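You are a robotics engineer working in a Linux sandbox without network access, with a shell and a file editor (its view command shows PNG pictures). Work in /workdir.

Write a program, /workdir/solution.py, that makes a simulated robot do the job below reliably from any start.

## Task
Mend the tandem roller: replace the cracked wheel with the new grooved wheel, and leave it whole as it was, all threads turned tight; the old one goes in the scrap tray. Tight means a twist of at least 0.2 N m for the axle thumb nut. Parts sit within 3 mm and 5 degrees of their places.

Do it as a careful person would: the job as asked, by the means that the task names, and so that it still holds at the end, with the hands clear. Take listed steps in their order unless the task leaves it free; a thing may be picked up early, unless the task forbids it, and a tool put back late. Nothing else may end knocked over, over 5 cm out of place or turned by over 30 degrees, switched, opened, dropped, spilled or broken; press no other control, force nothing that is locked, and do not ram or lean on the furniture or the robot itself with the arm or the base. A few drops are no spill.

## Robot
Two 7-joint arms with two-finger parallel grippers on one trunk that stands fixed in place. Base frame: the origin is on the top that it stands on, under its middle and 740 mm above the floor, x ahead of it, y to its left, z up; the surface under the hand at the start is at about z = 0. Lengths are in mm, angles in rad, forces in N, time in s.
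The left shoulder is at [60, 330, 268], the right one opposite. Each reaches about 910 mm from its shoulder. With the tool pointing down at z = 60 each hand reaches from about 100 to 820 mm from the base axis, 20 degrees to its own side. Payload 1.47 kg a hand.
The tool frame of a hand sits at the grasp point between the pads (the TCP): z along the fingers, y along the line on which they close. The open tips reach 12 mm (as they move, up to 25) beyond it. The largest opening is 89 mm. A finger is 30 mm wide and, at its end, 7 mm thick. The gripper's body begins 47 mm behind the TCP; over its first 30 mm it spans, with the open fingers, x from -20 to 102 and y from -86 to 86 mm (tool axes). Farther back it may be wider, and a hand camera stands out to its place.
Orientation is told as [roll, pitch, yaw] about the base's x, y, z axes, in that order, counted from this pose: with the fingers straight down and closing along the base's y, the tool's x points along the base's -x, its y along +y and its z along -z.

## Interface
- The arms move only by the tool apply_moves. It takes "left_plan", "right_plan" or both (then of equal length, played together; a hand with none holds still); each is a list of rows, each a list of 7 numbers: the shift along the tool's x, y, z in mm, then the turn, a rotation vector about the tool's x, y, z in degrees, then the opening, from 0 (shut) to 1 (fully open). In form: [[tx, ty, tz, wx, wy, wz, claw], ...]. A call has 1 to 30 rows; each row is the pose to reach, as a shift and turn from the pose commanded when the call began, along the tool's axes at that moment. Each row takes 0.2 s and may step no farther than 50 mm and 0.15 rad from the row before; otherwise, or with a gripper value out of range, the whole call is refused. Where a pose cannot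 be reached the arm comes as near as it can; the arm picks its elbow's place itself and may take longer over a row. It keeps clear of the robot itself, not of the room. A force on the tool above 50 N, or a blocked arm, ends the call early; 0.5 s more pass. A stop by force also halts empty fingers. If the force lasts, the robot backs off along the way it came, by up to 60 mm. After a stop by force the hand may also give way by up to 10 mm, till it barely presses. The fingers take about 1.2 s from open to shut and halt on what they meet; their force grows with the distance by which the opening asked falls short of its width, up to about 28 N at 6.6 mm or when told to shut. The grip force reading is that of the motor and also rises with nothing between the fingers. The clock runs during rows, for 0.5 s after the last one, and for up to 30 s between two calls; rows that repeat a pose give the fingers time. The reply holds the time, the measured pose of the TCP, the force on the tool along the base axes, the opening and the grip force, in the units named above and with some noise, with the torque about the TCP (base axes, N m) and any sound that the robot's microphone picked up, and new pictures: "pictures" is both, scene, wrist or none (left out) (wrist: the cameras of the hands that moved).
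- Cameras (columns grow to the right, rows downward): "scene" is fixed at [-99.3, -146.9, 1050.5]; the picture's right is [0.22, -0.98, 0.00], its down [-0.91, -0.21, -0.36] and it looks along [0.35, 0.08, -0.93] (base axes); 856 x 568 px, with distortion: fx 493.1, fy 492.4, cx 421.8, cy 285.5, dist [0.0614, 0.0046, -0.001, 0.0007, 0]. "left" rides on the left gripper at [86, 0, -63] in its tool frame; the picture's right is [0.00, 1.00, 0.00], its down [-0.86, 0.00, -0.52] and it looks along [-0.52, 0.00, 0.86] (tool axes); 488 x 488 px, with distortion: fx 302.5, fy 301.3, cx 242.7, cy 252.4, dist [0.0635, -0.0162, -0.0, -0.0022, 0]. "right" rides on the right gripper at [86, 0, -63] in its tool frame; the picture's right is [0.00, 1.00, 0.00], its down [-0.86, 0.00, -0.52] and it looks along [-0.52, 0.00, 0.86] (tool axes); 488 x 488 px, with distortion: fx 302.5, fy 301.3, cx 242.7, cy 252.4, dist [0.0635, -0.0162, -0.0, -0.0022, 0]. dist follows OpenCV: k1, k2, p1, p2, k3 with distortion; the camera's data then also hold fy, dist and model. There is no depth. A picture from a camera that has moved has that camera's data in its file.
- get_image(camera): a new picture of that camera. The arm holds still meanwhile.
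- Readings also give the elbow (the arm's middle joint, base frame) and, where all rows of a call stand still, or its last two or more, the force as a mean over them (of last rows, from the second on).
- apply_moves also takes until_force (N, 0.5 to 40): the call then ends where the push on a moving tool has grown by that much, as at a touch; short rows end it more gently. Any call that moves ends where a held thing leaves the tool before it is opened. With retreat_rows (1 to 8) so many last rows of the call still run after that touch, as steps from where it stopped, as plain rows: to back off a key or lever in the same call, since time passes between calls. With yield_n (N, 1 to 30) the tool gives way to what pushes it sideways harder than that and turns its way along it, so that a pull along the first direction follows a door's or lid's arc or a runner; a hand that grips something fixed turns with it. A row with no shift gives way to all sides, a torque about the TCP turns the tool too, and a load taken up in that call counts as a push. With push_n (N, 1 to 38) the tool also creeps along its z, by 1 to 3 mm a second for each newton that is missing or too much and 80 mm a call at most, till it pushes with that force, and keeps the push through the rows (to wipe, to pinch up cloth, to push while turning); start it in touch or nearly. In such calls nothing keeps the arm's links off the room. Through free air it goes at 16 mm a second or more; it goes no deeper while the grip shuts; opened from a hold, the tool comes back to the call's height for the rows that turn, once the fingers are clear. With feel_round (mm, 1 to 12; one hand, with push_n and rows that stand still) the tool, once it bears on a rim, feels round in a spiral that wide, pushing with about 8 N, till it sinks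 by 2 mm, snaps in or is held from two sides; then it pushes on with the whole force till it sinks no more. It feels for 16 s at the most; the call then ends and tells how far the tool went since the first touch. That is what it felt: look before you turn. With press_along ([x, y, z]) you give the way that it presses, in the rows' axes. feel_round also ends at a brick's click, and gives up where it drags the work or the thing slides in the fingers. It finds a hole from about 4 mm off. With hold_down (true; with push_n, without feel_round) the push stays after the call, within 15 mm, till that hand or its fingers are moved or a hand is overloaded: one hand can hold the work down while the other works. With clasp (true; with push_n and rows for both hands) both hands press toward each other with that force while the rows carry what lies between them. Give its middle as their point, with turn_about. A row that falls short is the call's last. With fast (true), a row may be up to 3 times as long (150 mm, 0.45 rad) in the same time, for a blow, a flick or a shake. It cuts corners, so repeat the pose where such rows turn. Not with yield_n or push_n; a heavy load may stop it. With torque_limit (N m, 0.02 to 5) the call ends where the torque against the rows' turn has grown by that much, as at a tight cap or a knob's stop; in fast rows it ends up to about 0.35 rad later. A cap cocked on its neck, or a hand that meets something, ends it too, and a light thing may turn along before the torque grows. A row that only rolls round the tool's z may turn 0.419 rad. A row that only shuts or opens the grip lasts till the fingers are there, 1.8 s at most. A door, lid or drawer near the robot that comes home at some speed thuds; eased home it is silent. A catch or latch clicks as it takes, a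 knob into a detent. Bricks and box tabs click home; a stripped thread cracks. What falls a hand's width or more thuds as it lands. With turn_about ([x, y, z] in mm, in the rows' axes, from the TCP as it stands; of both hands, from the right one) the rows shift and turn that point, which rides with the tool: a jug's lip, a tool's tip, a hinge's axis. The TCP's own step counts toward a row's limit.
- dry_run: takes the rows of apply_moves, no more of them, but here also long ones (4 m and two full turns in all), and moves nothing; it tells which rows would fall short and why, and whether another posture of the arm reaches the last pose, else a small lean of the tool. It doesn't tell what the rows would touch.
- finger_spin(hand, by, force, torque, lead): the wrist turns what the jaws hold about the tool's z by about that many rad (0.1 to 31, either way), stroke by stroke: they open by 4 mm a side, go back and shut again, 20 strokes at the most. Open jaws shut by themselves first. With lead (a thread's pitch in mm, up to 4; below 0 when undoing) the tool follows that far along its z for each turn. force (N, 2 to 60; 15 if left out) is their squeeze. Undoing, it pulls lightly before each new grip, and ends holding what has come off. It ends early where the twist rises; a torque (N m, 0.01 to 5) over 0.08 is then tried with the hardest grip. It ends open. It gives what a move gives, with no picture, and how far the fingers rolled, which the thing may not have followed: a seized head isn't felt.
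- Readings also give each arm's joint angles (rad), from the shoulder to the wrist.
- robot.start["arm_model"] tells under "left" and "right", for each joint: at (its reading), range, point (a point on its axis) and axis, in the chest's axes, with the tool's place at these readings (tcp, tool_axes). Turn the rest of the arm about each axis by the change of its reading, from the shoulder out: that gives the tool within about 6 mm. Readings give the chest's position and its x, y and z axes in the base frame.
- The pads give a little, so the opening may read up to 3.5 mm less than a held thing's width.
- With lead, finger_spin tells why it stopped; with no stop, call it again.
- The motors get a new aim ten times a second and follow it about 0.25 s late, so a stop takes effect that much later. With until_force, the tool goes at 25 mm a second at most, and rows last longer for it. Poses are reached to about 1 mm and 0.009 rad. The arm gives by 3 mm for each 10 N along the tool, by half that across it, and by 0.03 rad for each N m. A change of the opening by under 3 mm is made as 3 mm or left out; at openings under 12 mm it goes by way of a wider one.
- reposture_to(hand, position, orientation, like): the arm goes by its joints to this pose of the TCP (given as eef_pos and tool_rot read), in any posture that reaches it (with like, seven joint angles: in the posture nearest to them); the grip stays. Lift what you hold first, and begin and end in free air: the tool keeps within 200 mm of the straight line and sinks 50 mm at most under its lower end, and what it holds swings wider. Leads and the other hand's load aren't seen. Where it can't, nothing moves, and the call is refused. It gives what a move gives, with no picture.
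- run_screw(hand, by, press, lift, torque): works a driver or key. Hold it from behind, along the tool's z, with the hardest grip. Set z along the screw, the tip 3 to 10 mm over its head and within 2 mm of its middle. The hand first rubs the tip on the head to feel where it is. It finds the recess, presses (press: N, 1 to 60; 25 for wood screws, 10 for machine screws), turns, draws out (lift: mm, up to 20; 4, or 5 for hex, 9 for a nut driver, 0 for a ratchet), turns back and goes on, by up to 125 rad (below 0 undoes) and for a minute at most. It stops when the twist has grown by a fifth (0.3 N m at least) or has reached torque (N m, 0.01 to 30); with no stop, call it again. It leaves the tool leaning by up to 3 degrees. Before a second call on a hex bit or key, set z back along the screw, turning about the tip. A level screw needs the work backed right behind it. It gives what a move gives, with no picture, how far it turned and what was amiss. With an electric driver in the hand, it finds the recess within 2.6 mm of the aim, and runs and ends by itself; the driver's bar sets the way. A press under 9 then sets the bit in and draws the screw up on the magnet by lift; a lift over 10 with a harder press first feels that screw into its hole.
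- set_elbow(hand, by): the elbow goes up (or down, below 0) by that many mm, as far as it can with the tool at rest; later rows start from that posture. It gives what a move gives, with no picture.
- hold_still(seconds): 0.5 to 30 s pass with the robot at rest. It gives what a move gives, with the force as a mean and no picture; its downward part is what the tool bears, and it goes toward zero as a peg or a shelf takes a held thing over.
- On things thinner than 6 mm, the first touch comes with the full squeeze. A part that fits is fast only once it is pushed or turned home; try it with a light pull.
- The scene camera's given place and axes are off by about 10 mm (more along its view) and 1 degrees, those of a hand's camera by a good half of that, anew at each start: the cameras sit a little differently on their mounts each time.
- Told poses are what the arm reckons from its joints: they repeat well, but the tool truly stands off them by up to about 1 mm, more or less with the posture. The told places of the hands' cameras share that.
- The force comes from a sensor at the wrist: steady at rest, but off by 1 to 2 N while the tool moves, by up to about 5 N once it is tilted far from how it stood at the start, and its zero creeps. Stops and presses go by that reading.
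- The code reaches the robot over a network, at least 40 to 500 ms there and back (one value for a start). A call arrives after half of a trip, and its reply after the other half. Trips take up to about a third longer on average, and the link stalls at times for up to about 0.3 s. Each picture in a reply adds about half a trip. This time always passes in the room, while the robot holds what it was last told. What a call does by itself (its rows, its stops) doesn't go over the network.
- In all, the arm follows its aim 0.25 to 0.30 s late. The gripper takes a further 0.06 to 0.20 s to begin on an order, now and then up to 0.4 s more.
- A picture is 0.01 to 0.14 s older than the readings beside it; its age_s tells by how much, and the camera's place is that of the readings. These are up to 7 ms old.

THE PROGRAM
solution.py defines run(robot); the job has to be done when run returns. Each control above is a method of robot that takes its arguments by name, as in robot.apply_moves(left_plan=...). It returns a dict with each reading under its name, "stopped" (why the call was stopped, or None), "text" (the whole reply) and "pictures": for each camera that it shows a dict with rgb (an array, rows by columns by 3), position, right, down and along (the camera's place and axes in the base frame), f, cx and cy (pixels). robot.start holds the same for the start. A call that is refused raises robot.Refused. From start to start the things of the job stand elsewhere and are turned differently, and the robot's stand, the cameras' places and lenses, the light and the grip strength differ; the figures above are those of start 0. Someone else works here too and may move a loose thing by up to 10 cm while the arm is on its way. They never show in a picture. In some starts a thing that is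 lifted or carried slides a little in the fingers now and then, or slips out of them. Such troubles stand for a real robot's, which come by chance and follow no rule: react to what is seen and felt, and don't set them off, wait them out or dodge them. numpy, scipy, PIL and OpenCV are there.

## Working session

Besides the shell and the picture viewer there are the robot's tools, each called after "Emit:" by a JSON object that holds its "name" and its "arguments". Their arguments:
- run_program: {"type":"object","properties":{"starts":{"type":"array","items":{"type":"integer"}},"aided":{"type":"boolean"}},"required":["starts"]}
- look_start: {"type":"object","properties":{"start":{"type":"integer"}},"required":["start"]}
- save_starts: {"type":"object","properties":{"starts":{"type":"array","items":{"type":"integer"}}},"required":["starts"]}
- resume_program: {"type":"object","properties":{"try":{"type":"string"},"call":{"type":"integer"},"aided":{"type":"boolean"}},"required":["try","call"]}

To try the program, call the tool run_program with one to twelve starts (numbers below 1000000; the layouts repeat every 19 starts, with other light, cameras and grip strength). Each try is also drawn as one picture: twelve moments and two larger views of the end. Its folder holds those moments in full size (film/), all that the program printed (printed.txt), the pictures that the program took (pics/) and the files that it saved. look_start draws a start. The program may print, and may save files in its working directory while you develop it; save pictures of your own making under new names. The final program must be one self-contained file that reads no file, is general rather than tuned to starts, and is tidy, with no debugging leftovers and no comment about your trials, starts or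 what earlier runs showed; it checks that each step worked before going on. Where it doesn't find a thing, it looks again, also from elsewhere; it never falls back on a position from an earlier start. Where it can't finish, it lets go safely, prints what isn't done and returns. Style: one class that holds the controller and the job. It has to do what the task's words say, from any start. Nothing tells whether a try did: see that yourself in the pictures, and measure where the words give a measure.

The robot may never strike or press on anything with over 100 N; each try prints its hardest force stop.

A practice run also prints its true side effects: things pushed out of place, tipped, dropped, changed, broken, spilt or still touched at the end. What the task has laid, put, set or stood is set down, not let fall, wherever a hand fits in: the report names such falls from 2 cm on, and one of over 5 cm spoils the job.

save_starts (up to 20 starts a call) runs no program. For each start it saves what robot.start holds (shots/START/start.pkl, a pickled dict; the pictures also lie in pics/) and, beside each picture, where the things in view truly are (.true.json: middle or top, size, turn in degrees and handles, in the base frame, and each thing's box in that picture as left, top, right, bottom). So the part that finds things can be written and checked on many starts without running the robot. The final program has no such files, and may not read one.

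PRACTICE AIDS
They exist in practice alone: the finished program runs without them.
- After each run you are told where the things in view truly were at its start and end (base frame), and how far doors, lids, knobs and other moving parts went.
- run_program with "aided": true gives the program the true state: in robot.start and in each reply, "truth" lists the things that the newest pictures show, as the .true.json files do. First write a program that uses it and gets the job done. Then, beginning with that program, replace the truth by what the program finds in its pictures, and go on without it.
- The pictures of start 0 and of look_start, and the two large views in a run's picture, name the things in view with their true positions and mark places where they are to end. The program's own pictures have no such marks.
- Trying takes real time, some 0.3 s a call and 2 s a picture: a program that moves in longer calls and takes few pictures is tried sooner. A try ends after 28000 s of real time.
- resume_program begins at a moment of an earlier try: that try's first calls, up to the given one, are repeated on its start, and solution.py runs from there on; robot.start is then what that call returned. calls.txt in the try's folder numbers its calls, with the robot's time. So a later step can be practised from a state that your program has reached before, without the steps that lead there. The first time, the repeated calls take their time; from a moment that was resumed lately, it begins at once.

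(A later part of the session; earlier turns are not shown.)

Emit:
{"name": "run_program", "arguments": {"starts": [1102,1104,1107,1112,1105,1117,1114,1116,1111,1120,1109,1118]}}

```text
start 1102: the program ran to its end; ended at 502 s after 329 calls; force stops 0; side effects: none; picture: runs/046_start1102/film.png
truly, at the start (base frame, mm): grooved wheel middle [317.0, 239.0, 7.0], turned 117.0 degrees; grooved wheel middle [135.0, 61.0, 13.0], turned -90.0 degrees; carriage cover middle [143.0, 100.0, 34.0], turned -90.0 degrees; axle thumb nut middle [135.0, 139.0, 45.0], turned -90.0 degrees; axle thumb nut middle [135.0, 61.0, 45.0], turned -90.0 degrees; cracked wheel middle [135.0, 139.0, 13.0], turned -90.0 degrees; scrap tray top [120.0, -200.0, 4.0], turned -90.0 degrees; leaflet middle [494.0, 183.0, 133.0], turned -85.0 degrees
truly, at the end (base frame, mm): grooved wheel middle [317.0, 239.0, 7.0], turned 117.0 degrees; spacer collar middle [215.0, -40.0, 5.0], turned -120.0 degrees; grooved wheel middle [134.0, 62.0, 13.0], turned -90.0 degrees; spacer collar middle [134.0, 62.0, 25.0], turned -90.0 degrees; carriage cover middle [254.0, 100.0, 4.0], turned -90.0 degrees; axle thumb nut middle [334.0, 140.0, 8.0], turned -143.0 degrees; axle thumb nut middle [335.0, 60.0, 8.0], turned 66.0 degrees; cracked wheel middle [134.0, 140.0, 13.0], turned -90.0 degrees; scrap tray top [120.0, -200.0, 4.0], turned -90.0 degrees; tandem roller carriage middle [142.0, 101.0, 24.0], turned -90.0 degrees; scrap tray middle [120.0, -200.0, 15.0], turned -90.0 degrees; leaflet middle [494.0, 183.0, 133.0], turned -85.0 degrees
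Stopped, the cracked wheel: the arm did not get through (out of reach). Not done: lay the cracked wheel in the scrap tray; fit the new wheel and its spacer; put the cover on and turn the nuts tight; check the mended roller.
242:cracke:the arm did not get through (out o 252:cracke:the arm did not get through (out o 262:cracke:the arm did not get through (out o 272:cracke:the arm did not get through (out o 281:cracke:the arm did not get through (out o 290:cracke:the arm did not get through (out o 299:cracke:the arm did not get through (out o 308:cracke:the arm did not get through (out o 317:cracke:the arm did not get through (out o 328:cracke:the arm did not get through (out o

start 1104: the program ran to its end; ended at 716 s after 455 calls; force stops 1, the hardest at 50 N; side effects: none; picture: runs/046_start1104/film.png
truly, at the start (base frame, mm): grooved wheel middle [269.0, 237.0, 7.0], turned 64.0 degrees; grooved wheel middle [185.0, 61.0, 13.0], turned -90.0 degrees; carriage cover middle [193.0, 100.0, 34.0], turned -90.0 degrees; axle thumb nut middle [185.0, 139.0, 45.0], turned -90.0 degrees; axle thumb nut middle [185.0, 61.0, 45.0], turned -90.0 degrees; cracked wheel middle [185.0, 139.0, 13.0], turned -90.0 degrees; scrap tray top [170.0, -200.0, 4.0], turned -90.0 degrees; leaflet middle [517.0, 10.0, 133.0], turned -89.0 degrees; tandem roller carriage middle [193.0, 100.0, 24.0], turned -90.0 degrees
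truly, at the end (base frame, mm): grooved wheel middle [185.0, 139.0, 13.0], turned 25.0 degrees; grooved wheel middle [185.0, 61.0, 13.0], turned -90.0 degrees; carriage cover middle [193.0, 100.0, 33.0], turned -90.0 degrees; axle thumb nut middle [185.0, 139.0, 45.0], turned -64.0 degrees; axle thumb nut middle [185.0, 61.0, 45.0], turned -119.0 degrees; cracked wheel middle [169.0, -199.0, 11.0], turned -89.0 degrees; scrap tray top [170.0, -200.0, 4.0], turned -90.0 degrees
The roller is mended, and the cracked wheel lies in the scrap tray.
tw0.32 tw0.29

start 1107: the program ran to its end; ended at 1034 s after 729 calls; force stops 0; side effects: none; picture: runs/046_start1107/film.png
truly, at the start (base frame, mm): grooved wheel middle [296.0, 436.0, 7.0], turned 127.0 degrees; grooved wheel middle [185.0, 211.0, 13.0], turned -90.0 degrees; carriage cover middle [193.0, 250.0, 34.0], turned -90.0 degrees; axle thumb nut middle [185.0, 289.0, 45.0], turned -90.0 degrees; axle thumb nut middle [185.0, 211.0, 45.0], turned -90.0 degrees; cracked wheel middle [185.0, 289.0, 13.0], turned -90.0 degrees; scrap tray top [170.0, -50.0, 4.0], turned -90.0 degrees; leaflet middle [523.0, 240.0, 133.0], turned -97.0 degrees; scrap tray middle [170.0, -50.0, 15.0], turned -90.0 degrees; tandem roller carriage middle [193.0, 250.0, 24.0], turned -90.0 degrees
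truly, at the end (base frame, mm): grooved wheel middle [185.0, 289.0, 13.0], turned 36.0 degrees; grooved wheel middle [185.0, 211.0, 13.0], turned -90.0 degrees; carriage cover middle [193.0, 249.0, 33.0], turned -90.0 degrees; axle thumb nut middle [185.0, 289.0, 45.0], turned -88.0 degrees; axle thumb nut middle [185.0, 211.0, 45.0], turned -149.0 degrees; cracked wheel middle [168.0, -50.0, 11.0], turned -90.0 degrees; scrap tray top [170.0, -50.0, 4.0], turned -90.0 degrees; leaflet middle [523.0, 240.0, 133.0], turned -97.0 degrees
The roller is mended, and the cracked wheel lies in the scrap tray.
tw0.31 tw0.32

start 1112: the program ran to its end; ended at 879 s after 495 calls; force stops 0; side effects: none; picture: runs/046_start1112/film.png
truly, at the start (base frame, mm): grooved wheel middle [323.0, 131.0, 7.0], turned -101.0 degrees; grooved wheel middle [235.0, -189.0, 13.0], turned -90.0 degrees; carriage cover middle [243.0, -150.0, 34.0], turned -90.0 degrees; axle thumb nut middle [235.0, -111.0, 45.0], turned -90.0 degrees; axle thumb nut middle [235.0, -189.0, 45.0], turned -90.0 degrees; cracked wheel middle [235.0, -111.0, 13.0], turned -90.0 degrees; leaflet middle [561.0, -165.0, 133.0], turned -87.0 degrees; scrap tray middle [220.0, -450.0, 15.0], turned -90.0 degrees; tandem roller carriage middle [243.0, -150.0, 24.0], turned -90.0 degrees
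truly, at the end (base frame, mm): grooved wheel middle [235.0, -111.0, 13.0], turned -57.0 degrees; grooved wheel middle [235.0, -189.0, 13.0], turned -88.0 degrees; carriage cover middle [243.0, -150.0, 33.0], turned -91.0 degrees; axle thumb nut middle [235.0, -111.0, 45.0], turned -80.0 degrees; axle thumb nut middle [235.0, -189.0, 45.0], turned -40.0 degrees; cracked wheel middle [220.0, -451.0, 11.0], turned -86.0 degrees; scrap tray top [220.0, -450.0, 4.0], turned -90.0 degrees
The roller is mended, and the cracked wheel lies in the scrap tray.
327:cover:it left the fingers tw0.33 p tw0.35

start 1105: the program ran to its end; ended at 898 s after 603 calls; force stops 0; side effects: none; picture: runs/046_start1105/film.png
truly, at the start (base frame, mm): grooved wheel middle [715.0, 26.0, 7.0], turned 53.0 degrees; spacer collar middle [589.0, 65.0, 25.0], turned 180.0 degrees; grooved wheel middle [511.0, 65.0, 13.0], turned 180.0 degrees; spacer collar middle [511.0, 65.0, 25.0], turned 180.0 degrees; carriage cover middle [550.0, 57.0, 34.0], turned 180.0 degrees; axle thumb nut middle [589.0, 65.0, 45.0], turned 180.0 degrees; axle thumb nut middle [511.0, 65.0, 45.0], turned 180.0 degrees; cracked wheel middle [589.0, 65.0, 13.0], turned 180.0 degrees; scrap tray top [250.0, 80.0, 4.0], turned 180.0 degrees; leaflet middle [659.0, -190.0, 133.0], turned -164.0 degrees; tandem roller carriage middle [550.0, 57.0, 24.0], turned 180.0 degrees; scrap tray middle [250.0, 80.0, 15.0], turned 180.0 degrees; short offcut middle [304.0, -555.0, 422.0], turned -2.0 degrees
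truly, at the end (base frame, mm): grooved wheel middle [588.0, 64.0, 13.0], turned -155.0 degrees; spacer collar middle [589.0, 64.0, 25.0], turned 168.0 degrees; grooved wheel middle [511.0, 64.0, 13.0], turned -180.0 degrees; spacer collar middle [511.0, 64.0, 25.0], turned 180.0 degrees; carriage cover middle [549.0, 56.0, 33.0], turned 180.0 degrees; axle thumb nut middle [589.0, 64.0, 45.0], turned -119.0 degrees; axle thumb nut middle [511.0, 64.0, 45.0], turned -7.0 degrees; cracked wheel middle [248.0, 80.0, 11.0], turned 174.0 degrees; scrap tray top [250.0, 80.0, 4.0], turned 180.0 degrees; short offcut middle [304.0, -555.0, 422.0], turned -2.0 degrees; short offcut middle [316.0, -620.0, 422.0], turned -1.0 degrees; short offcut middle [303.0, -685.0, 422.0], turned 3.0 degrees
The roller is mended, and the cracked wheel lies in the scrap tray.
p p p p p p p p p p p p p p p p p p 348:new wh:it does not go down to its seat p p p tw0.30 509:thumb :it slid in the fingers tw0.30

start 1117: the program ran to its end; ended at 746 s after 446 calls; force stops 0; side effects: none; picture: runs/046_start1117/film.png
truly, at the start (base frame, mm): grooved wheel middle [227.0, -111.0, 7.0], turned -144.0 degrees; spacer collar middle [511.0, -65.0, 25.0], turned 0.0 degrees; grooved wheel middle [589.0, -65.0, 13.0], turned 0.0 degrees; spacer collar middle [589.0, -65.0, 25.0], turned 0.0 degrees; carriage cover middle [550.0, -57.0, 34.0], turned 0.0 degrees; axle thumb nut middle [511.0, -65.0, 45.0], turned 0.0 degrees; axle thumb nut middle [589.0, -65.0, 45.0], turned 0.0 degrees; cracked wheel middle [511.0, -65.0, 13.0], turned 0.0 degrees; scrap tray top [850.0, -80.0, 4.0], turned 0.0 degrees; leaflet middle [584.0, 171.0, 133.0], turned -4.0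 degrees; tandem roller carriage middle [550.0, -57.0, 24.0], turned 0.0 degrees
truly, at the end (base frame, mm): grooved wheel middle [511.0, -64.0, 13.0], turned 150.0 degrees; spacer collar middle [511.0, -65.0, 25.0], turned -8.0 degrees; grooved wheel middle [589.0, -65.0, 13.0], turned 1.0 degrees; spacer collar middle [589.0, -65.0, 25.0], turned 1.0 degrees; carriage cover middle [550.0, -57.0, 33.0], turned -2.0 degrees; axle thumb nut middle [511.0, -65.0, 45.0], turned 59.0 degrees; axle thumb nut middle [589.0, -65.0, 45.0], turned 31.0 degrees; cracked wheel middle [848.0, -79.0, 11.0], turned -174.0 degrees; scrap tray top [849.0, -81.0, 4.0], turned 0.0 degrees; short offcut middle [796.0, 555.0, 422.0], turned 178.0 degrees; short offcut middle [784.0, 620.0, 422.0], turned 179.0 degrees
The roller is mended, and the cracked wheel lies in the scrap tray.
tw0.33 tw0.32

start 1114: the program ran to its end; ended at 737 s after 490 calls; force stops 0; side effects: none; picture: runs/046_start1114/film.png
truly, at the start (base frame, mm): grooved wheel middle [143.0, -9.0, 7.0], turned 161.0 degrees; grooved wheel middle [489.0, -65.0, 13.0], turned 0.0 degrees; spacer collar middle [489.0, -65.0, 25.0], turned 0.0 degrees; carriage cover middle [450.0, -57.0, 34.0], turned 0.0 degrees; axle thumb nut middle [411.0, -65.0, 45.0], turned 0.0 degrees; axle thumb nut middle [489.0, -65.0, 45.0], turned 0.0 degrees; cracked wheel middle [411.0, -65.0, 13.0], turned 0.0 degrees; scrap tray top [750.0, -80.0, 4.0], turned 0.0 degrees; leaflet middle [585.0, 208.0, 133.0], turned 19.0 degrees; tandem roller carriage middle [450.0, -57.0, 24.0], turned 0.0 degrees; scrap tray middle [750.0, -80.0, 15.0], turned 0.0 degrees
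truly, at the end (base frame, mm): grooved wheel middle [411.0, -64.0, 13.0], turned 72.0 degrees; grooved wheel middle [489.0, -64.0, 13.0], turned -1.0 degrees; carriage cover middle [450.0, -57.0, 33.0], turned 0.0 degrees; axle thumb nut middle [411.0, -64.0, 45.0], turned 63.0 degrees; axle thumb nut middle [489.0, -65.0, 45.0], turned 63.0 degrees; cracked wheel middle [738.0, -80.0, 11.0], turned 180.0 degrees; scrap tray top [750.0, -80.0, 4.0], turned 0.0 degrees; short offcut middle [696.0, 555.0, 422.0], turned 178.0 degrees; short offcut middle [684.0, 620.0, 422.0], turned 179.0 degrees
The roller is mended, and the cracked wheel lies in the scrap tray.
301:cover:the fingers did not close on it 325:cover:it left the fingers tw0.29 tw0.33

start 1116: the program ran to its end; ended at 580 s after 442 calls; force stops 0; side effects: none; picture: runs/046_start1116/film.png
truly, at the start (base frame, mm): grooved wheel middle [188.0, -94.0, 7.0], turned -79.0 degrees; spacer collar middle [311.0, -65.0, 25.0], turned 0.0 degrees; grooved wheel middle [389.0, -65.0, 13.0], turned 0.0 degrees; spacer collar middle [389.0, -65.0, 25.0], turned 0.0 degrees; carriage cover middle [350.0, -57.0, 34.0], turned 0.0 degrees; axle thumb nut middle [311.0, -65.0, 45.0], turned 0.0 degrees; axle thumb nut middle [389.0, -65.0, 45.0], turned 0.0 degrees; cracked wheel middle [311.0, -65.0, 13.0], turned 0.0 degrees; scrap tray top [650.0, -80.0, 4.0], turned 0.0 degrees; leaflet middle [481.0, 155.0, 133.0], turned 8.0 degrees; tandem roller carriage middle [350.0, -57.0, 24.0], turned 0.0 degrees; scrap tray middle [650.0, -80.0, 15.0], turned 0.0 degrees
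truly, at the end (base frame, mm): grooved wheel middle [188.0, -94.0, 7.0], turned -79.0 degrees; spacer collar middle [504.0, -109.0, 5.0], turned 150.0 degrees; grooved wheel middle [389.0, -64.0, 13.0], turned -1.0 degrees; spacer collar middle [389.0, -64.0, 25.0], turned -1.0 degrees; carriage cover middle [350.0, -165.0, 4.0], turned 0.0 degrees; axle thumb nut middle [310.0, -264.0, 8.0], turned 14.0 degrees; axle thumb nut middle [376.0, -284.0, 8.0], turned 7.0 degrees; cracked wheel middle [343.0, -69.0, 11.0], turned -1.0 degrees; scrap tray top [650.0, -80.0, 4.0], turned 0.0 degrees; tandem roller carriage middle [350.0, -56.0, 24.0], turned 0.0 degrees; leaflet middle [481.0, 155.0, 133.0], turned 8.0 degrees; short offcut middle [596.0, 555.0, 422.0], turned 178.0 degrees; short offcut middle [584.0, 620.0, 422.0], turned 179.0 degrees; scrap tray middle [650.0, -80.0, 15.0], turned 0.0 degrees; short offcut middle [596.0, 685.0, 422.0], turned -177.0 degrees
Stopped, the rows must be a list of 1 to 30 entries. Not done: lay the cracked wheel in the scrap tray; fit the new wheel and its spacer; put the cover on and turn the nuts tight; check the mended roller.
182:thumb :it left the fingers 221:thumb :it left the fingers 278:spacer:it left the fingers 310:cracke:it left the fingers 344:cracke:the fingers met something on the w 369:cracke:the fingers did not close on it 394:cracke:the hand cannot get at it 408:cracke:the hand cannot get at it 426:cracke:the hand cannot get at it

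start 1111: the program ran to its end; ended at 910 s after 657 calls; force stops 0; side effects: none; picture: runs/046_start1111/film.png
truly, at the start (base frame, mm): grooved wheel middle [66.0, 173.0, 7.0], turned 85.0 degrees; grooved wheel middle [185.0, 61.0, 13.0], turned -90.0 degrees; carriage cover middle [193.0, 100.0, 34.0], turned -90.0 degrees; axle thumb nut middle [185.0, 139.0, 45.0], turned -90.0 degrees; axle thumb nut middle [185.0, 61.0, 45.0], turned -90.0 degrees; cracked wheel middle [185.0, 139.0, 13.0], turned -90.0 degrees; scrap tray top [170.0, -200.0, 4.0], turned -90.0 degrees; leaflet middle [535.0, 32.0, 133.0], turned -81.0 degrees; tandem roller carriage middle [193.0, 100.0, 24.0], turned -90.0 degrees; scrap tray middle [170.0, -200.0, 15.0], turned -90.0 degrees
truly, at the end (base frame, mm): grooved wheel middle [185.0, 139.0, 13.0], turned 16.0 degrees; grooved wheel middle [184.0, 61.0, 13.0], turned -90.0 degrees; carriage cover middle [193.0, 100.0, 33.0], turned -90.0 degrees; axle thumb nut middle [185.0, 139.0, 45.0], turned -50.0 degrees; axle thumb nut middle [185.0, 61.0, 45.0], turned -122.0 degrees; cracked wheel middle [169.0, -200.0, 11.0], turned -89.0 degrees; scrap tray top [170.0, -200.0, 4.0], turned -90.0 degrees
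The roller is mended, and the cracked wheel lies in the scrap tray.
185:thumb :it left the fingers 346:new wh:it slid in the fingers 404:cover:it is not where it was 429:cover:it left the fingers 450:cover:the hand cannot get at it tw0.29 p tw0.29

start 1120: the program ran to its end; ended at 985 s after 752 calls; force stops 0; side effects: none; picture: runs/046_start1120/film.png
truly, at the start (base frame, mm): grooved wheel middle [185.0, 211.0, 13.0], turned -90.0 degrees; carriage cover middle [193.0, 250.0, 34.0], turned -90.0 degrees; axle thumb nut middle [185.0, 289.0, 45.0], turned -90.0 degrees; axle thumb nut middle [185.0, 211.0, 45.0], turned -90.0 degrees; cracked wheel middle [185.0, 289.0, 13.0], turned -90.0 degrees; scrap tray top [170.0, -50.0, 4.0], turned -90.0 degrees; leaflet middle [469.0, 329.0, 133.0], turned -78.0 degrees; tandem roller carriage middle [193.0, 250.0, 24.0], turned -90.0 degrees; scrap tray middle [170.0, -50.0, 15.0], turned -90.0 degrees
truly, at the end (base frame, mm): grooved wheel middle [185.0, 289.0, 13.0], turned 100.0 degrees; grooved wheel middle [185.0, 211.0, 13.0], turned -90.0 degrees; carriage cover middle [193.0, 250.0, 33.0], turned -90.0 degrees; axle thumb nut middle [185.0, 289.0, 45.0], turned -131.0 degrees; axle thumb nut middle [185.0, 211.0, 45.0], turned -139.0 degrees; cracked wheel middle [168.0, -50.0, 11.0], turned -90.0 degrees; scrap tray top [170.0, -50.0, 4.0], turned -90.0 degrees; leaflet middle [469.0, 329.0, 133.0], turned -78.0 degrees
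The roller is mended, and the cracked wheel lies in the scrap tray.
507:thumb :it left the fingers tw0.30 tw0.30

start 1109: the program ran to its end; ended at 722 s after 479 calls; force stops 0; side effects: none; picture: runs/046_start1109/film.png
truly, at the start (base frame, mm): grooved wheel middle [609.0, -55.0, 7.0], turned 27.0 degrees; grooved wheel middle [511.0, 65.0, 13.0], turned 180.0 degrees; carriage cover middle [550.0, 57.0, 34.0], turned 180.0 degrees; axle thumb nut middle [589.0, 65.0, 45.0], turned 180.0 degrees; axle thumb nut middle [511.0, 65.0, 45.0], turned 180.0 degrees; cracked wheel middle [589.0, 65.0, 13.0], turned 180.0 degrees; scrap tray top [250.0, 80.0, 4.0], turned 180.0 degrees; leaflet middle [674.0, -222.0, 133.0], turned -175.0 degrees; tandem roller carriage middle [550.0, 57.0, 24.0], turned 180.0 degrees; scrap tray middle [250.0, 80.0, 15.0], turned 180.0 degrees
truly, at the end (base frame, mm): grooved wheel middle [589.0, 64.0, 13.0], turned -57.0 degrees; grooved wheel middle [511.0, 64.0, 13.0], turned 179.0 degrees; carriage cover middle [551.0, 56.0, 33.0], turned -180.0 degrees; axle thumb nut middle [589.0, 64.0, 45.0], turned -158.0 degrees; axle thumb nut middle [511.0, 65.0, 45.0], turned -45.0 degrees; cracked wheel middle [250.0, 80.0, 11.0], turned 1.0 degrees; scrap tray top [250.0, 80.0, 4.0], turned 180.0 degrees; short offcut middle [304.0, -555.0, 422.0], turned -2.0 degrees
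The roller is mended, and the cracked wheel lies in the scrap tray.
tw0.29 tw0.29

start 1118: the program ran to its end; ended at 739 s after 446 calls; force stops 0; side effects: none; picture: runs/046_start1118/film.png
truly, at the start (base frame, mm): grooved wheel middle [429.0, 26.0, 7.0], turned 86.0 degrees; spacer collar middle [511.0, -65.0, 25.0], turned 0.0 degrees; grooved wheel middle [589.0, -65.0, 13.0], turned 0.0 degrees; carriage cover middle [550.0, -57.0, 34.0], turned 0.0 degrees; axle thumb nut middle [511.0, -65.0, 45.0], turned 0.0 degrees; axle thumb nut middle [589.0, -65.0, 45.0], turned 0.0 degrees; cracked wheel middle [511.0, -65.0, 13.0], turned 0.0 degrees; scrap tray top [850.0, -80.0, 4.0], turned 0.0 degrees; tandem roller carriage middle [550.0, -57.0, 24.0], turned 0.0 degrees; leaflet middle [610.0, 181.0, 133.0], turned -4.0 degrees
truly, at the end (base frame, mm): grooved wheel middle [511.0, -65.0, 13.0], turned 13.0 degrees; grooved wheel middle [589.0, -65.0, 13.0], turned 1.0 degrees; carriage cover middle [550.0, -57.0, 33.0], turned 0.0 degrees; axle thumb nut middle [511.0, -65.0, 45.0], turned 61.0 degrees; axle thumb nut middle [589.0, -65.0, 45.0], turned 31.0 degrees; cracked wheel middle [848.0, -80.0, 11.0], turned -172.0 degrees; scrap tray top [848.0, -80.0, 4.0], turned 0.0 degrees; short offcut middle [796.0, 555.0, 422.0], turned 178.0 degrees; short offcut middle [784.0, 620.0, 422.0], turned 179.0 degrees
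The roller is mended, and the cracked wheel lies in the scrap tray.
tw0.33 tw0.35
```

```bash
cd /workdir && wc -l src/*.py && cat src/a_head.py src/b_class.py
```

```text
  191 src/a_head.py
   27 src/b_class.py
  261 src/c_motion.py
  249 src/d_vision.py
  849 src/e_job.py
 1577 total
"""Mend the tandem roller: swap its cracked wheel for the new one.

Lengths are in mm, angles in degrees, and poses are 4 x 4 matrices in the base frame.
A part's frame sits in the middle of its underside. The roller's frame sits on the bench
midway between its studs, with x along them and y toward its back wall. A hand's frame sits
at the TCP, with x toward its camera and z up the wrist.
"""
import re
from contextlib import suppress
from itertools import product
from types import SimpleNamespace

import cv2
import numpy as np
from numpy.linalg import inv, norm
from scipy.optimize import least_squares
from scipy.spatial.transform import Rotation

HANDS = ('left', 'right')
FLIP = np.diag([1.0, -1.0, -1.0, 1.0])      # between a hand's frame and its tool frame
FULL_OPENING = 88.9
WRIST_LIMIT = 146                           # roll either way from "camera away from the shoulder"
REACH = (180, 705)                          # of an upright hand, from its shoulder
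HAND_LENGTH = 330                           # from the wrist joint to the TCP
PITCH_RANGE = (-28, 65)                     # how far a hand near the bench tips its camera up
# Points on a finger: across it, then out from its pad and up from its tip
FINGER = [*product(range(-15, 16, 5), ((0, 0), (3.5, 0), (7, 0), (8, 9), (18, 40), (28, 55))),
          *product((-8, 0, 8), ((10, 7), (13, 7), (13, 17), (13, 28)))]
OPEN_X = 330                                # this far ahead a hand turns clear of the robot

STUD_X = 39
STUD_TOP = 48.5
COVER_Y = 8                                 # the cover's middle lies behind the studs
THREAD_START = 43                           # height of a nut's underside where the thread takes
TRAY_FLOOR = 4
LEAD = 1.0                                  # of the threads, for each turn
TIGHT = 0.2                                 # N m
BENCH_TONE = np.float32([-0.25, 0.04, 4.85])    # logs of red / green, blue / green and green


def pose(x=0.0, y=0.0, z=0.0, yaw=0.0):
    """An upright pose, or an array of them if the arguments are arrays."""
    x, y, z, yaw = np.broadcast_arrays(x, y, z, np.radians(yaw))
    out = np.zeros(x.shape + (4, 4))
    out[..., 0, 0] = out[..., 1, 1] = np.cos(yaw)
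    out[..., 1, 0] = np.sin(yaw)
    out[..., 0, 1] = -np.sin(yaw)
    out[..., 2, 2] = out[..., 3, 3] = 1
    out[..., :3, 3] = np.stack([x, y, z], -1)
    return out


def motion(steps):
    """Poses from rows of three shifts and a rotation vector."""
    steps = np.asarray(steps, float)
    out = pose(steps[..., 0], steps[..., 1], steps[..., 2])
    out[..., :3, :3] = Rotation.from_rotvec(steps[..., 3:], degrees=True).as_matrix()
    return out


def steps_of(poses):
    """Rows of three shifts and a rotation vector from poses."""
    turns = Rotation.from_matrix(poses[..., :3, :3]).as_rotvec(degrees=True)
    return np.concatenate([poses[..., :3, 3], turns], -1)


def placed(poses, points):
    """Points given in a frame, as they lie once that frame has these poses."""
    return points @ np.swapaxes(poses[..., :3, :3], -1, -2) + poses[..., None, :3, 3]


def raised(frame, by):
    return pose(z=by) @ frame


def apart(one, other):
    """The level distance between poses."""
    return norm(one[..., :2, 3] - other[..., :2, 3], axis=-1)


def wrap(angle):
    return (angle + 180) % 360 - 180


def yaw_and_lean(frame):
    """Split an orientation into a turn about the vertical and the lean that follows it."""
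    axis = np.cross([0, 0, 1], frame[:3, 2])
    lean = axis / max(norm(axis), 1e-9) * np.degrees(np.arctan2(norm(axis), frame[2, 2]))
    upright = motion([0, 0, 0, *-lean]) @ frame
    return np.degrees(np.arctan2(upright[1, 0], upright[0, 0])), lean


def yaw_of(frame):
    return yaw_and_lean(frame)[0]


def tilt_of(frame):
    return np.degrees(np.arccos(np.clip(frame[..., 2, 2], -1, 1)))


def pitched(angle):
    """A hand's own turn that tips its camera up."""
    return motion([0, 0, 0, 0, -angle, 0])


def levelling(up):
    """The pitch that turns a direction in the hand's frame straight up."""
    return wrap(np.degrees(np.arctan2(up[..., 0], up[..., 2])) - 45) + 45


def tip_depth(opening):
    """How far the fingers reach beyond the TCP."""
    return np.interp(opening, (27, 49, 62, 75, 89), (25, 22.4, 20, 17, 12))


def leaning(frame, lean):
    """The pose tipped about its own origin by a rotation vector in base axes."""
    return motion([*frame[:3, 3], *lean]) @ pose(*-frame[:3, 3]) @ frame


def ramp(values, zero, one):
    return np.clip((values - zero) / (one - zero), 0, 1)


def circle(radius, count=32):
    """Points round a level circle and their outward normals."""
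    angles = np.linspace(0, 2 * np.pi, count, endpoint=False)
    normals = np.stack([np.cos(angles), np.sin(angles), 0 * angles], 1)
    return radius * normals, normals


def ring(radius, x=0.0, y=0.0, z=0.0):
    points, normals = circle(radius, 24)
    return points + [x, y, z], normals


def rectangle(length, width, count=10):
    """Points round a level rectangle and their outward normals."""
    along = np.linspace(-0.9, 0.9, count)
    sides = [((x, y, 0), (x - y * t, y + x * t, 0))
             for x, y in ((1, 0), (0, 1), (-1, 0), (0, -1)) for t in along]
    normals, points = np.array(sides).transpose(1, 0, 2)
    return points * [length / 2, width / 2, 0], normals


def prism(outline, height, colour, bores=(), foot=0, **more):
    """An upright shape: its lower and upper outline, its body and the rims on its two faces."""
    points, normals = outline
    up = np.array([0, 0, height])
    rims = np.hstack([outline] + [ring(radius, x, y) for x, y, radius in bores])
    return SimpleNamespace(points=np.vstack([points + [0, 0, foot], points + up]),
                           normals=np.vstack([normals, normals]),
                           body=np.vstack([points, points + up]),
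                           top=(rims[0] + up, rims[1]), underside=rims,
                           height=height, width=2 * points[:, 1].max(), colour=colour, **more)


def sheet(length, width, slope):
    """A sheet that leans back from its foot, as a shape without thickness."""
    points, normals = rectangle(length, width, 14)
    tip = motion([0, 0, 0, slope, 0, 0])
    return SimpleNamespace(points=np.tile(placed(tip, points + [0, width / 2, 0]), (2, 1)),
                           normals=np.tile(placed(tip, normals), (2, 1)), colour='white')


# grasp: height of the TCP over a part's underside; band: the heights that the pads can hold;
# yaws: the turns that make a difference
WHEEL_BORES = [(0, 0, 11), (0, 0, 5)]
NUT = prism(circle(13.5), 16, 'brass', [(0, 0, 3)], foot=10, grasp=27.5, band=(6.5, 15.5), yaws=[0])
NUT.underside = np.hstack([ring(13.5, z=6.5), ring(3.3)])           # its head stands on a boss
NUT.body = np.vstack([ring(7)[0], ring(13.5, z=6.5)[0], ring(13.5, z=16)[0]])
SPACER = prism(circle(11), 9, 'orange', [(0, 0, 5.2)], grasp=27.2, band=(0, 9), yaws=[0])
NEW_WHEEL = prism(circle(24), 14, 'white', WHEEL_BORES, grasp=24.5, band=(0, 14), yaws=[0])
OLD_WHEEL = prism(circle(24), 14, 'brown', WHEEL_BORES, grasp=24.5, band=(0, 14), yaws=[0])
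COVER = prism(rectangle(160, 46), 8.5, 'dark', [(x, -COVER_Y, 3.3) for x in (-STUD_X, STUD_X)],
              grasp=25, band=(0, 8.5), yaws=range(0, 180, 6))
TRAY = prism(rectangle(130, 100), 30, 'red', yaws=range(0, 180, 10))
LEAFLET = sheet(420, 297, 63)
WHEEL_Z, SPACER_Z, COVER_Z, NUT_Z = 6, 20, 29, 37
SEARCH = np.vstack([np.zeros((2, 3)), circle(1.3, 6)[0], circle(2.6, 10)[0]])   # round a stud

# Solids as x, y, half length, half width, height, corner radius and steepness from the front
CARRIAGE_SOLIDS = [(0, COVER_Y, 80, 23, WHEEL_Z, 0, 99), (0, 29, 80, 2, COVER_Z, 0, 99),
                   *[(x, 0, 4, 4, STUD_TOP, 4, 99) for x in (-STUD_X, STUD_X)],
                   *[(x, y, 14.5, 11.5, 6, 0, 99) for x in (-82.5, 82.5) for y in (-20.5, 36.5)],
                   *[(x, y, 4, 4, 9, 4, 99) for x in (-88.5, 88.5) for y in (-23.5, 39.5)]]
TRAY_SOLIDS = [(0, 0, 65, 50, TRAY_FLOOR - 2, 0, 99),
               *[(x, 0, 3, 50, 30, 0, 99) for x in (-62.5, 62.5)],
               *[(0, y, 65, 3, 30, 0, 99) for y in (-47.5, 47.5)]]
LEAFLET_SOLIDS = [(0, 97, 212, 97, 267, 0, 2)]


class RollerMender:
    """Finds the things, takes the roller apart, swaps the wheel and builds it up again."""

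    def __init__(self, robot):
        self.robot = robot
        self.state = robot.start
        self.shoulder = {hand: np.add(robot.start['arm_model'][hand]['point'][0],
                                      robot.start['chest position'])[:2] for hand in HANDS}
        self.columns = [np.zeros(2), *self.shoulder.values()]       # the trunk and the arms' feet
        self.opening = dict.fromkeys(HANDS, FULL_OPENING)
        self.hand = self.main_hand = HANDS[0]
        self.load = self.grip = None        # the part in the hand, and its pose there
        self.grip_width = 0
        self.sure = True                    # whether that pose can be trusted
        self.mount = {}                     # how a camera sits off its told pose
        self.bench_tone = {}
        self.random = np.random.default_rng(0)
        self.roller = self.leaflet = self.tray = None
        self.overview = []
        self.parts = []
        self.new_wheel = self.cover = None
        self.nuts = self.spacers = self.wheels = ()     # one of each for each stud
        self.stud = None                    # the one with the cracked wheel
        self.cover_yaws = np.array([0, 180])    # of the hand on the cover, that work at the roller
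        self.taken = []                     # places on the bench that turned out not to be free
```

```bash
cd /workdir && cat src/c_motion.py
```

```text
    # ------------------------------------------------------------------ arm and gripper

    def command(self, name, **arguments):
        try:
            self.state = getattr(self.robot, name)(**arguments)
        except self.robot.Refused as refusal:
            raise RuntimeError(f'a move was refused ({refusal})') from refusal
        return self.state

    def reading(self, name):
        return np.array(self.state[f'{self.hand}_{name}'], float)

    def here(self):
        frame = pose(*self.reading('eef_pos'))
        frame[:3, :3] = Rotation.from_euler('xyz', self.reading('tool_rot')).as_matrix()
        return frame @ pose(yaw=180)

    def polar(self, frame, hand=None):
        """Distance and bearing of a place from the shoulder."""
        x, y = frame[:2, 3] - self.shoulder[hand or self.hand]
        return np.hypot(x, y), np.degrees(np.arctan2(y, x))

    def roll_at(self, frame):
        """The wrist's roll at a pose, counted from "camera away from the shoulder"."""
        return wrap(yaw_of(frame) - self.polar(frame)[1])

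    def rows(self, poses):
        """The plan that takes the hand from where it is through these poses."""
        steps = steps_of(FLIP @ inv(self.here()) @ np.array(poses) @ FLIP)
        for last, turn in zip(steps[:, 3:], steps[1:, 3:]):
            if norm(turn - last) > 180:         # count on past half a turn
                turn *= 1 - 360 / norm(turn)
        return [[*step, self.opening[self.hand] / FULL_OPENING] for step in steps.tolist()]

    def play(self, poses, **options):
        """Pass through the poses in one call; tell why it stopped early, if it did."""
        stopped = self.command('apply_moves', **{self.hand + '_plan': self.rows(poses)},
                               **options)['stopped']
        if 'left the tool' in (stopped or ''):
            self.command('hold_still', seconds=1.0)
        self.check_load()
        return stopped

    def check_load(self):
        """Note a part that has slipped out as lost, near where the hand is."""
        if self.load and self.reading('width') < 0.6 * self.grip_width:
            part, self.load = self.load, None
            part.pose, part.place = self.here() @ self.grip, 'lost'
            raise RuntimeError('it left the fingers')

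    def follow(self, poses):
        """Pass through the poses in free air and come to rest at the last one."""
        for first in range(0, len(poses), 29):
            leg = [self.here(), *poses[first:first + 29]]
            stopped = self.play(leg[1:] + leg[-1:])
            misses = norm(steps_of(inv(self.here()) @ np.array(leg)) * [1, 1, 1, 2, 2, 2], axis=1)
            if stopped or misses[-1] > 8:
                back = leg[:max(np.argmin(misses), 1)][::-1]
                self.play([*self.line(back[0]), *back[1:5]])
                raise RuntimeError(f'the arm did not get through ({stopped or "out of reach"})')

    def line(self, goal, step=25.0):
        """Poses on the straight way from here to the goal."""
        start = self.here()
        whole = steps_of(inv(start) @ goal)
        count = int(np.ceil(max(norm(whole[:3]) / step, norm(whole[3:]) / 7, 1)))
        return start @ motion(np.outer(np.arange(1, count + 1) / count, whole))

    def settle(self, goal):
        """Go to a pose nearby as exactly as the arm can."""
        for _ in range(4):
            miss = steps_of(inv(self.here()) @ goal)
            if norm(miss[:2]) < 0.55 and abs(miss[2]) < 0.8 and norm(miss[3:]) < 0.7:
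                break
            small = np.abs(miss) < 1.6
            self.follow(self.line(self.here() @ motion(np.where(small, 0.55, 1) * miss)))

    def feel(self, goal, force, step=2.0):
        """Go slowly in a straight line; tell whether something stopped the hand."""
        poses = self.line(goal, step)
        return any(self.play(poses[first:first + 30], until_force=force)
                   for first in range(0, len(poses), 30))

    def roll(self, angle, climb=0.0, step=23.5, **options):
        """Turn the hand about its own axis; tell whether the turn was stopped."""
        count = int(np.ceil(abs(angle) / step + 1e-6))
        share = np.append(np.arange(1, count + 1) / count, 1)
        return self.play(self.here() @ pose(z=climb * share, yaw=angle * share), **options)

    def jaws(self, opening):
        self.opening[self.hand] = opening
        self.play([self.here()])

    def first_short(self, poses):
        """The index of the first pose that the arm could not reach, or None."""
        text = self.robot.dry_run(**{self.hand + '_plan': self.rows(poses)})['text']
        short = re.search(r'fall short: rows? (\d+)', text)
        return int(short.group(1)) - 1 if short else None

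    def home(self):
        """The pose in which the upper arm stands upright, high over everything."""
        x, y = self.shoulder[self.hand]
        return pose(x + 412, y, 509, 0)

    def take_posture(self, twist=0.0):
        """At home, bring the elbow to the top; a twist swings the shoulder's housing aside."""
        self.command('reposture_to', hand=self.hand, position=self.home()[:3, 3].tolist(),
                     orientation=[0.0, 0.0, np.pi], like=[twist, 0.0, -twist, 1.2, 0.0, 1.9, 0.0])

    def rise(self):
        """Go straight up over everything, as far as the arm reaches with ease."""
        upward = self.line(raised(self.here(), 520 - self.here()[2, 3]), step=20)
        self.follow(upward[:self.first_short(upward)][:-2])

    def get_ready(self):
        """Rise, unwind the wrist and go home."""
        self.rise()
        wound = np.degrees(self.reading('joint angles')[6])
        self.roll(-wound if self.hand == 'left' else wound)
        self.travel(self.home())
        self.take_posture()

    def use(self, hand):
        """Put the working arm away and work with this one."""
        if hand != self.hand:
            self.travel(self.home())
            self.take_posture(twist=np.pi / 2)
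            self.hand = hand
            self.take_posture()

    # ------------------------------------------------------------------ room to move

    def hull(self, opening):
        """Points that outline the hand and what it holds, in the hand's frame."""
        points = [(x, side * (opening / 2 + out), up - tip_depth(opening))
                  for x, (out, up) in FINGER for side in (-1, 1)]
        points += [(x, y, z) for z in (47, 90, 130) for x, y in (
            (-25, -70), (25, -70), (-25, 70), (25, 70), (-35, 0), (65, -35), (65, 35),
            (102, -30), (102, 0), (102, 30))]
        points += product((-52,), (-20, 20), (70, 100))
        for radius, z in ((55, 170), (55, 220), (80, 270), (115, HAND_LENGTH)):
            points += list(circle(radius, 8)[0] + [0, 0, z])
        if self.load:
            points += list(placed(self.grip, self.load.shape.body[::2]))
        return np.array(points, float)

    def solids(self, but=None):
        """What stands about, as pairs of a frame and the solids in it."""
        fixed = [(self.leaflet, LEAFLET_SOLIDS), (self.tray, TRAY_SOLIDS)]
        places = ['bench', 'tray']
        if but is None or but.place != 'roller':
            fixed.append((self.roller, CARRIAGE_SOLIDS))
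            places.append('roller')
        for part in self.parts:
            if part.place in places and part is not but:
                length, width = np.abs(part.shape.points[:, :2]).max(0)
                fixed.append((part.pose, [(0, 0, length, width, part.pose[2, 3] + part.shape.height,
                                           0 if part.shape is COVER else width, 99)]))
        return [(frame, solids) for frame, solids in fixed if frame is not None]

    def depth_in(self, points, margin, but=None):
        """How far each point would have to rise to clear what stands within a margin of it."""
        depth = np.full(points.shape[:-1], -np.inf)
        for frame, solids in self.solids(but):
            x, y = np.moveaxis((points[..., :2] - frame[:2, 3]) @ frame[:2, :2], -1, 0)
            for at_x, at_y, length, width, height, corner, steepness in solids:
                off = np.hypot(np.maximum(np.abs(x - at_x) - length + corner, 0),
                               np.maximum(np.abs(y - at_y) - width + corner, 0)) - corner
                top = np.minimum(height, steepness * (y - at_y + width + margin))
                depth = np.where(off < margin, np.maximum(depth, top - points[..., 2]), depth)
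        return depth

    def overlap(self, poses, opening, margin, but=None):
        """How far the hand at each pose would have to rise to keep a margin from everything."""
        return self.depth_in(placed(np.array(poses), self.hull(opening)), margin, but).max(-1)

    def rise_needed(self, poses, hull, margin, but):
        """How far a hull at each pose would have to rise to clear the bench and all on it."""
        points = placed(poses, hull)
        return np.maximum(self.depth_in(points, margin, but), -points[..., 2]).max(-1)

    def clearance(self, poses, opening, but=None):
        """The widest of a few margins that the hand keeps at each pose, or 0."""
        return np.max([margin * (self.overlap(poses, opening, margin, but) <= 0)
                       for margin in (25, 14, 8, 4, 1)], 0)

    def swing(self, start, goal):
        """Poses that swing round the shoulder from the start to the goal, as low as is safe."""
        ends = []
        for frame in (start, goal):
            ends.append([*self.polar(frame), frame[2, 3], self.roll_at(frame),
                         *yaw_and_lean(frame)[1]])
        change = np.subtract(ends[1], ends[0])
        change[1] = wrap(change[1])
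        length = np.hypot(change[0], np.radians(change[1]) * max(ends[0][0], ends[1][0]))
        turn = np.hypot(change[1] + change[3], norm(change[4:]))
        count = int(np.ceil(max(np.hypot(length, change[2]) / 32, turn / 7.5, 1)))
        poses = []
        for share in np.linspace(0, 1, count + 1):
            radius, bearing, z, roll, *lean = ends[0] + share * change
            frame = pose(*self.shoulder[self.hand], z, bearing) @ pose(radius, yaw=roll)
            poses.append(leaning(frame, lean))
        lift = np.maximum(self.overlap(poses, self.opening[self.hand], 24) + 9, 0)
        spacing = np.abs(np.subtract.outer(range(count + 1), range(count + 1)))
        lift = (lift - 12 * np.maximum(spacing - 1, 0)).max(1).clip(0)
        up = np.linspace(0, lift[0], int(lift[0] / 25) + 2)[1:]
        down = np.linspace(lift[-1], 0, int(lift[-1] / 25) + 2)
        return ([raised(start, by) for by in up if by > 0]
                + [raised(frame, by) for frame, by in zip(poses[1:], lift[1:])]
                + [raised(goal, by) for by in down if lift[-1] > 0])

    def route(self, goal, *onward):
        """A way to the goal that the arm can take and go on from, or None."""
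        if abs(self.roll_at(goal)) > WRIST_LIMIT:
            return None
        start = self.here()
        turn = self.roll_at(goal) - self.roll_at(start)
        hub = pose(OPEN_X, np.mean([start[1, 3], goal[1, 3]]), max(start[2, 3], goal[2, 3], 110))
        hub = hub @ pose(yaw=self.polar(hub)[1] + self.roll_at(start))
        for stops in ([], [hub, hub @ pose(yaw=turn)]):
            stops = [start, *stops, goal]
            poses = [frame for ends in zip(stops, stops[1:]) for frame in self.swing(*ends)]
            tried = poses[::-(1 + len(poses) // 27)][::-1]
            if self.first_short(tried + list(onward)) is None:
                return poses
        return None

    def travel(self, goal):
        """Go to a pose over whatever stands between, and keep the arm in its usual posture."""
        poses = self.route(goal)
        if poses is None:
            raise RuntimeError('the arm finds no way there')
        self.follow(poses)
        plane = pose(*self.shoulder[self.hand], 0, self.polar(goal)[1])
        if self.load is None and tilt_of(goal) < 5 and self.reading('joint angles')[5] < 0:
            self.rise()                         # the wrist has flipped over
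            self.take_posture()
            self.travel(goal)
        elif abs(placed(inv(plane), self.reading('elbow'))[0, 1]) > 70:
            self.command('set_elbow', hand=self.hand, by=200)
            self.check_load()

    def wrist_is_free(self, goal):
        """Whether the wrist keeps off the robot and stays bent the usual way at this pose."""
        wrist = goal @ pose(z=HAND_LENGTH)
        radius = self.polar(wrist)[0]
        least = max(min(self.polar(goal)[0] - 90, 550), 140 + 3 * tilt_of(goal))
        return (least < radius < REACH[1]
                and min(norm(wrist[:2, 3] - column) for column in self.columns) > 210)

    def least_lean(self, frame, hand=None):
        """How far the fingers must point outward (or inward, below 0) to get to a place."""
        radius = self.polar(frame, hand)[0]
        beyond = radius - np.clip(radius, *REACH)
        return np.degrees(np.arcsin(np.clip(beyond / HAND_LENGTH, -1, 1)))

    def outward(self, frame, angle):
        """The pose tipped so that the fingers point away from the shoulder."""
        bearing = np.radians(self.polar(frame)[1])
        return leaning(frame, angle * np.array([np.sin(bearing), -np.cos(bearing), 0]))
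```

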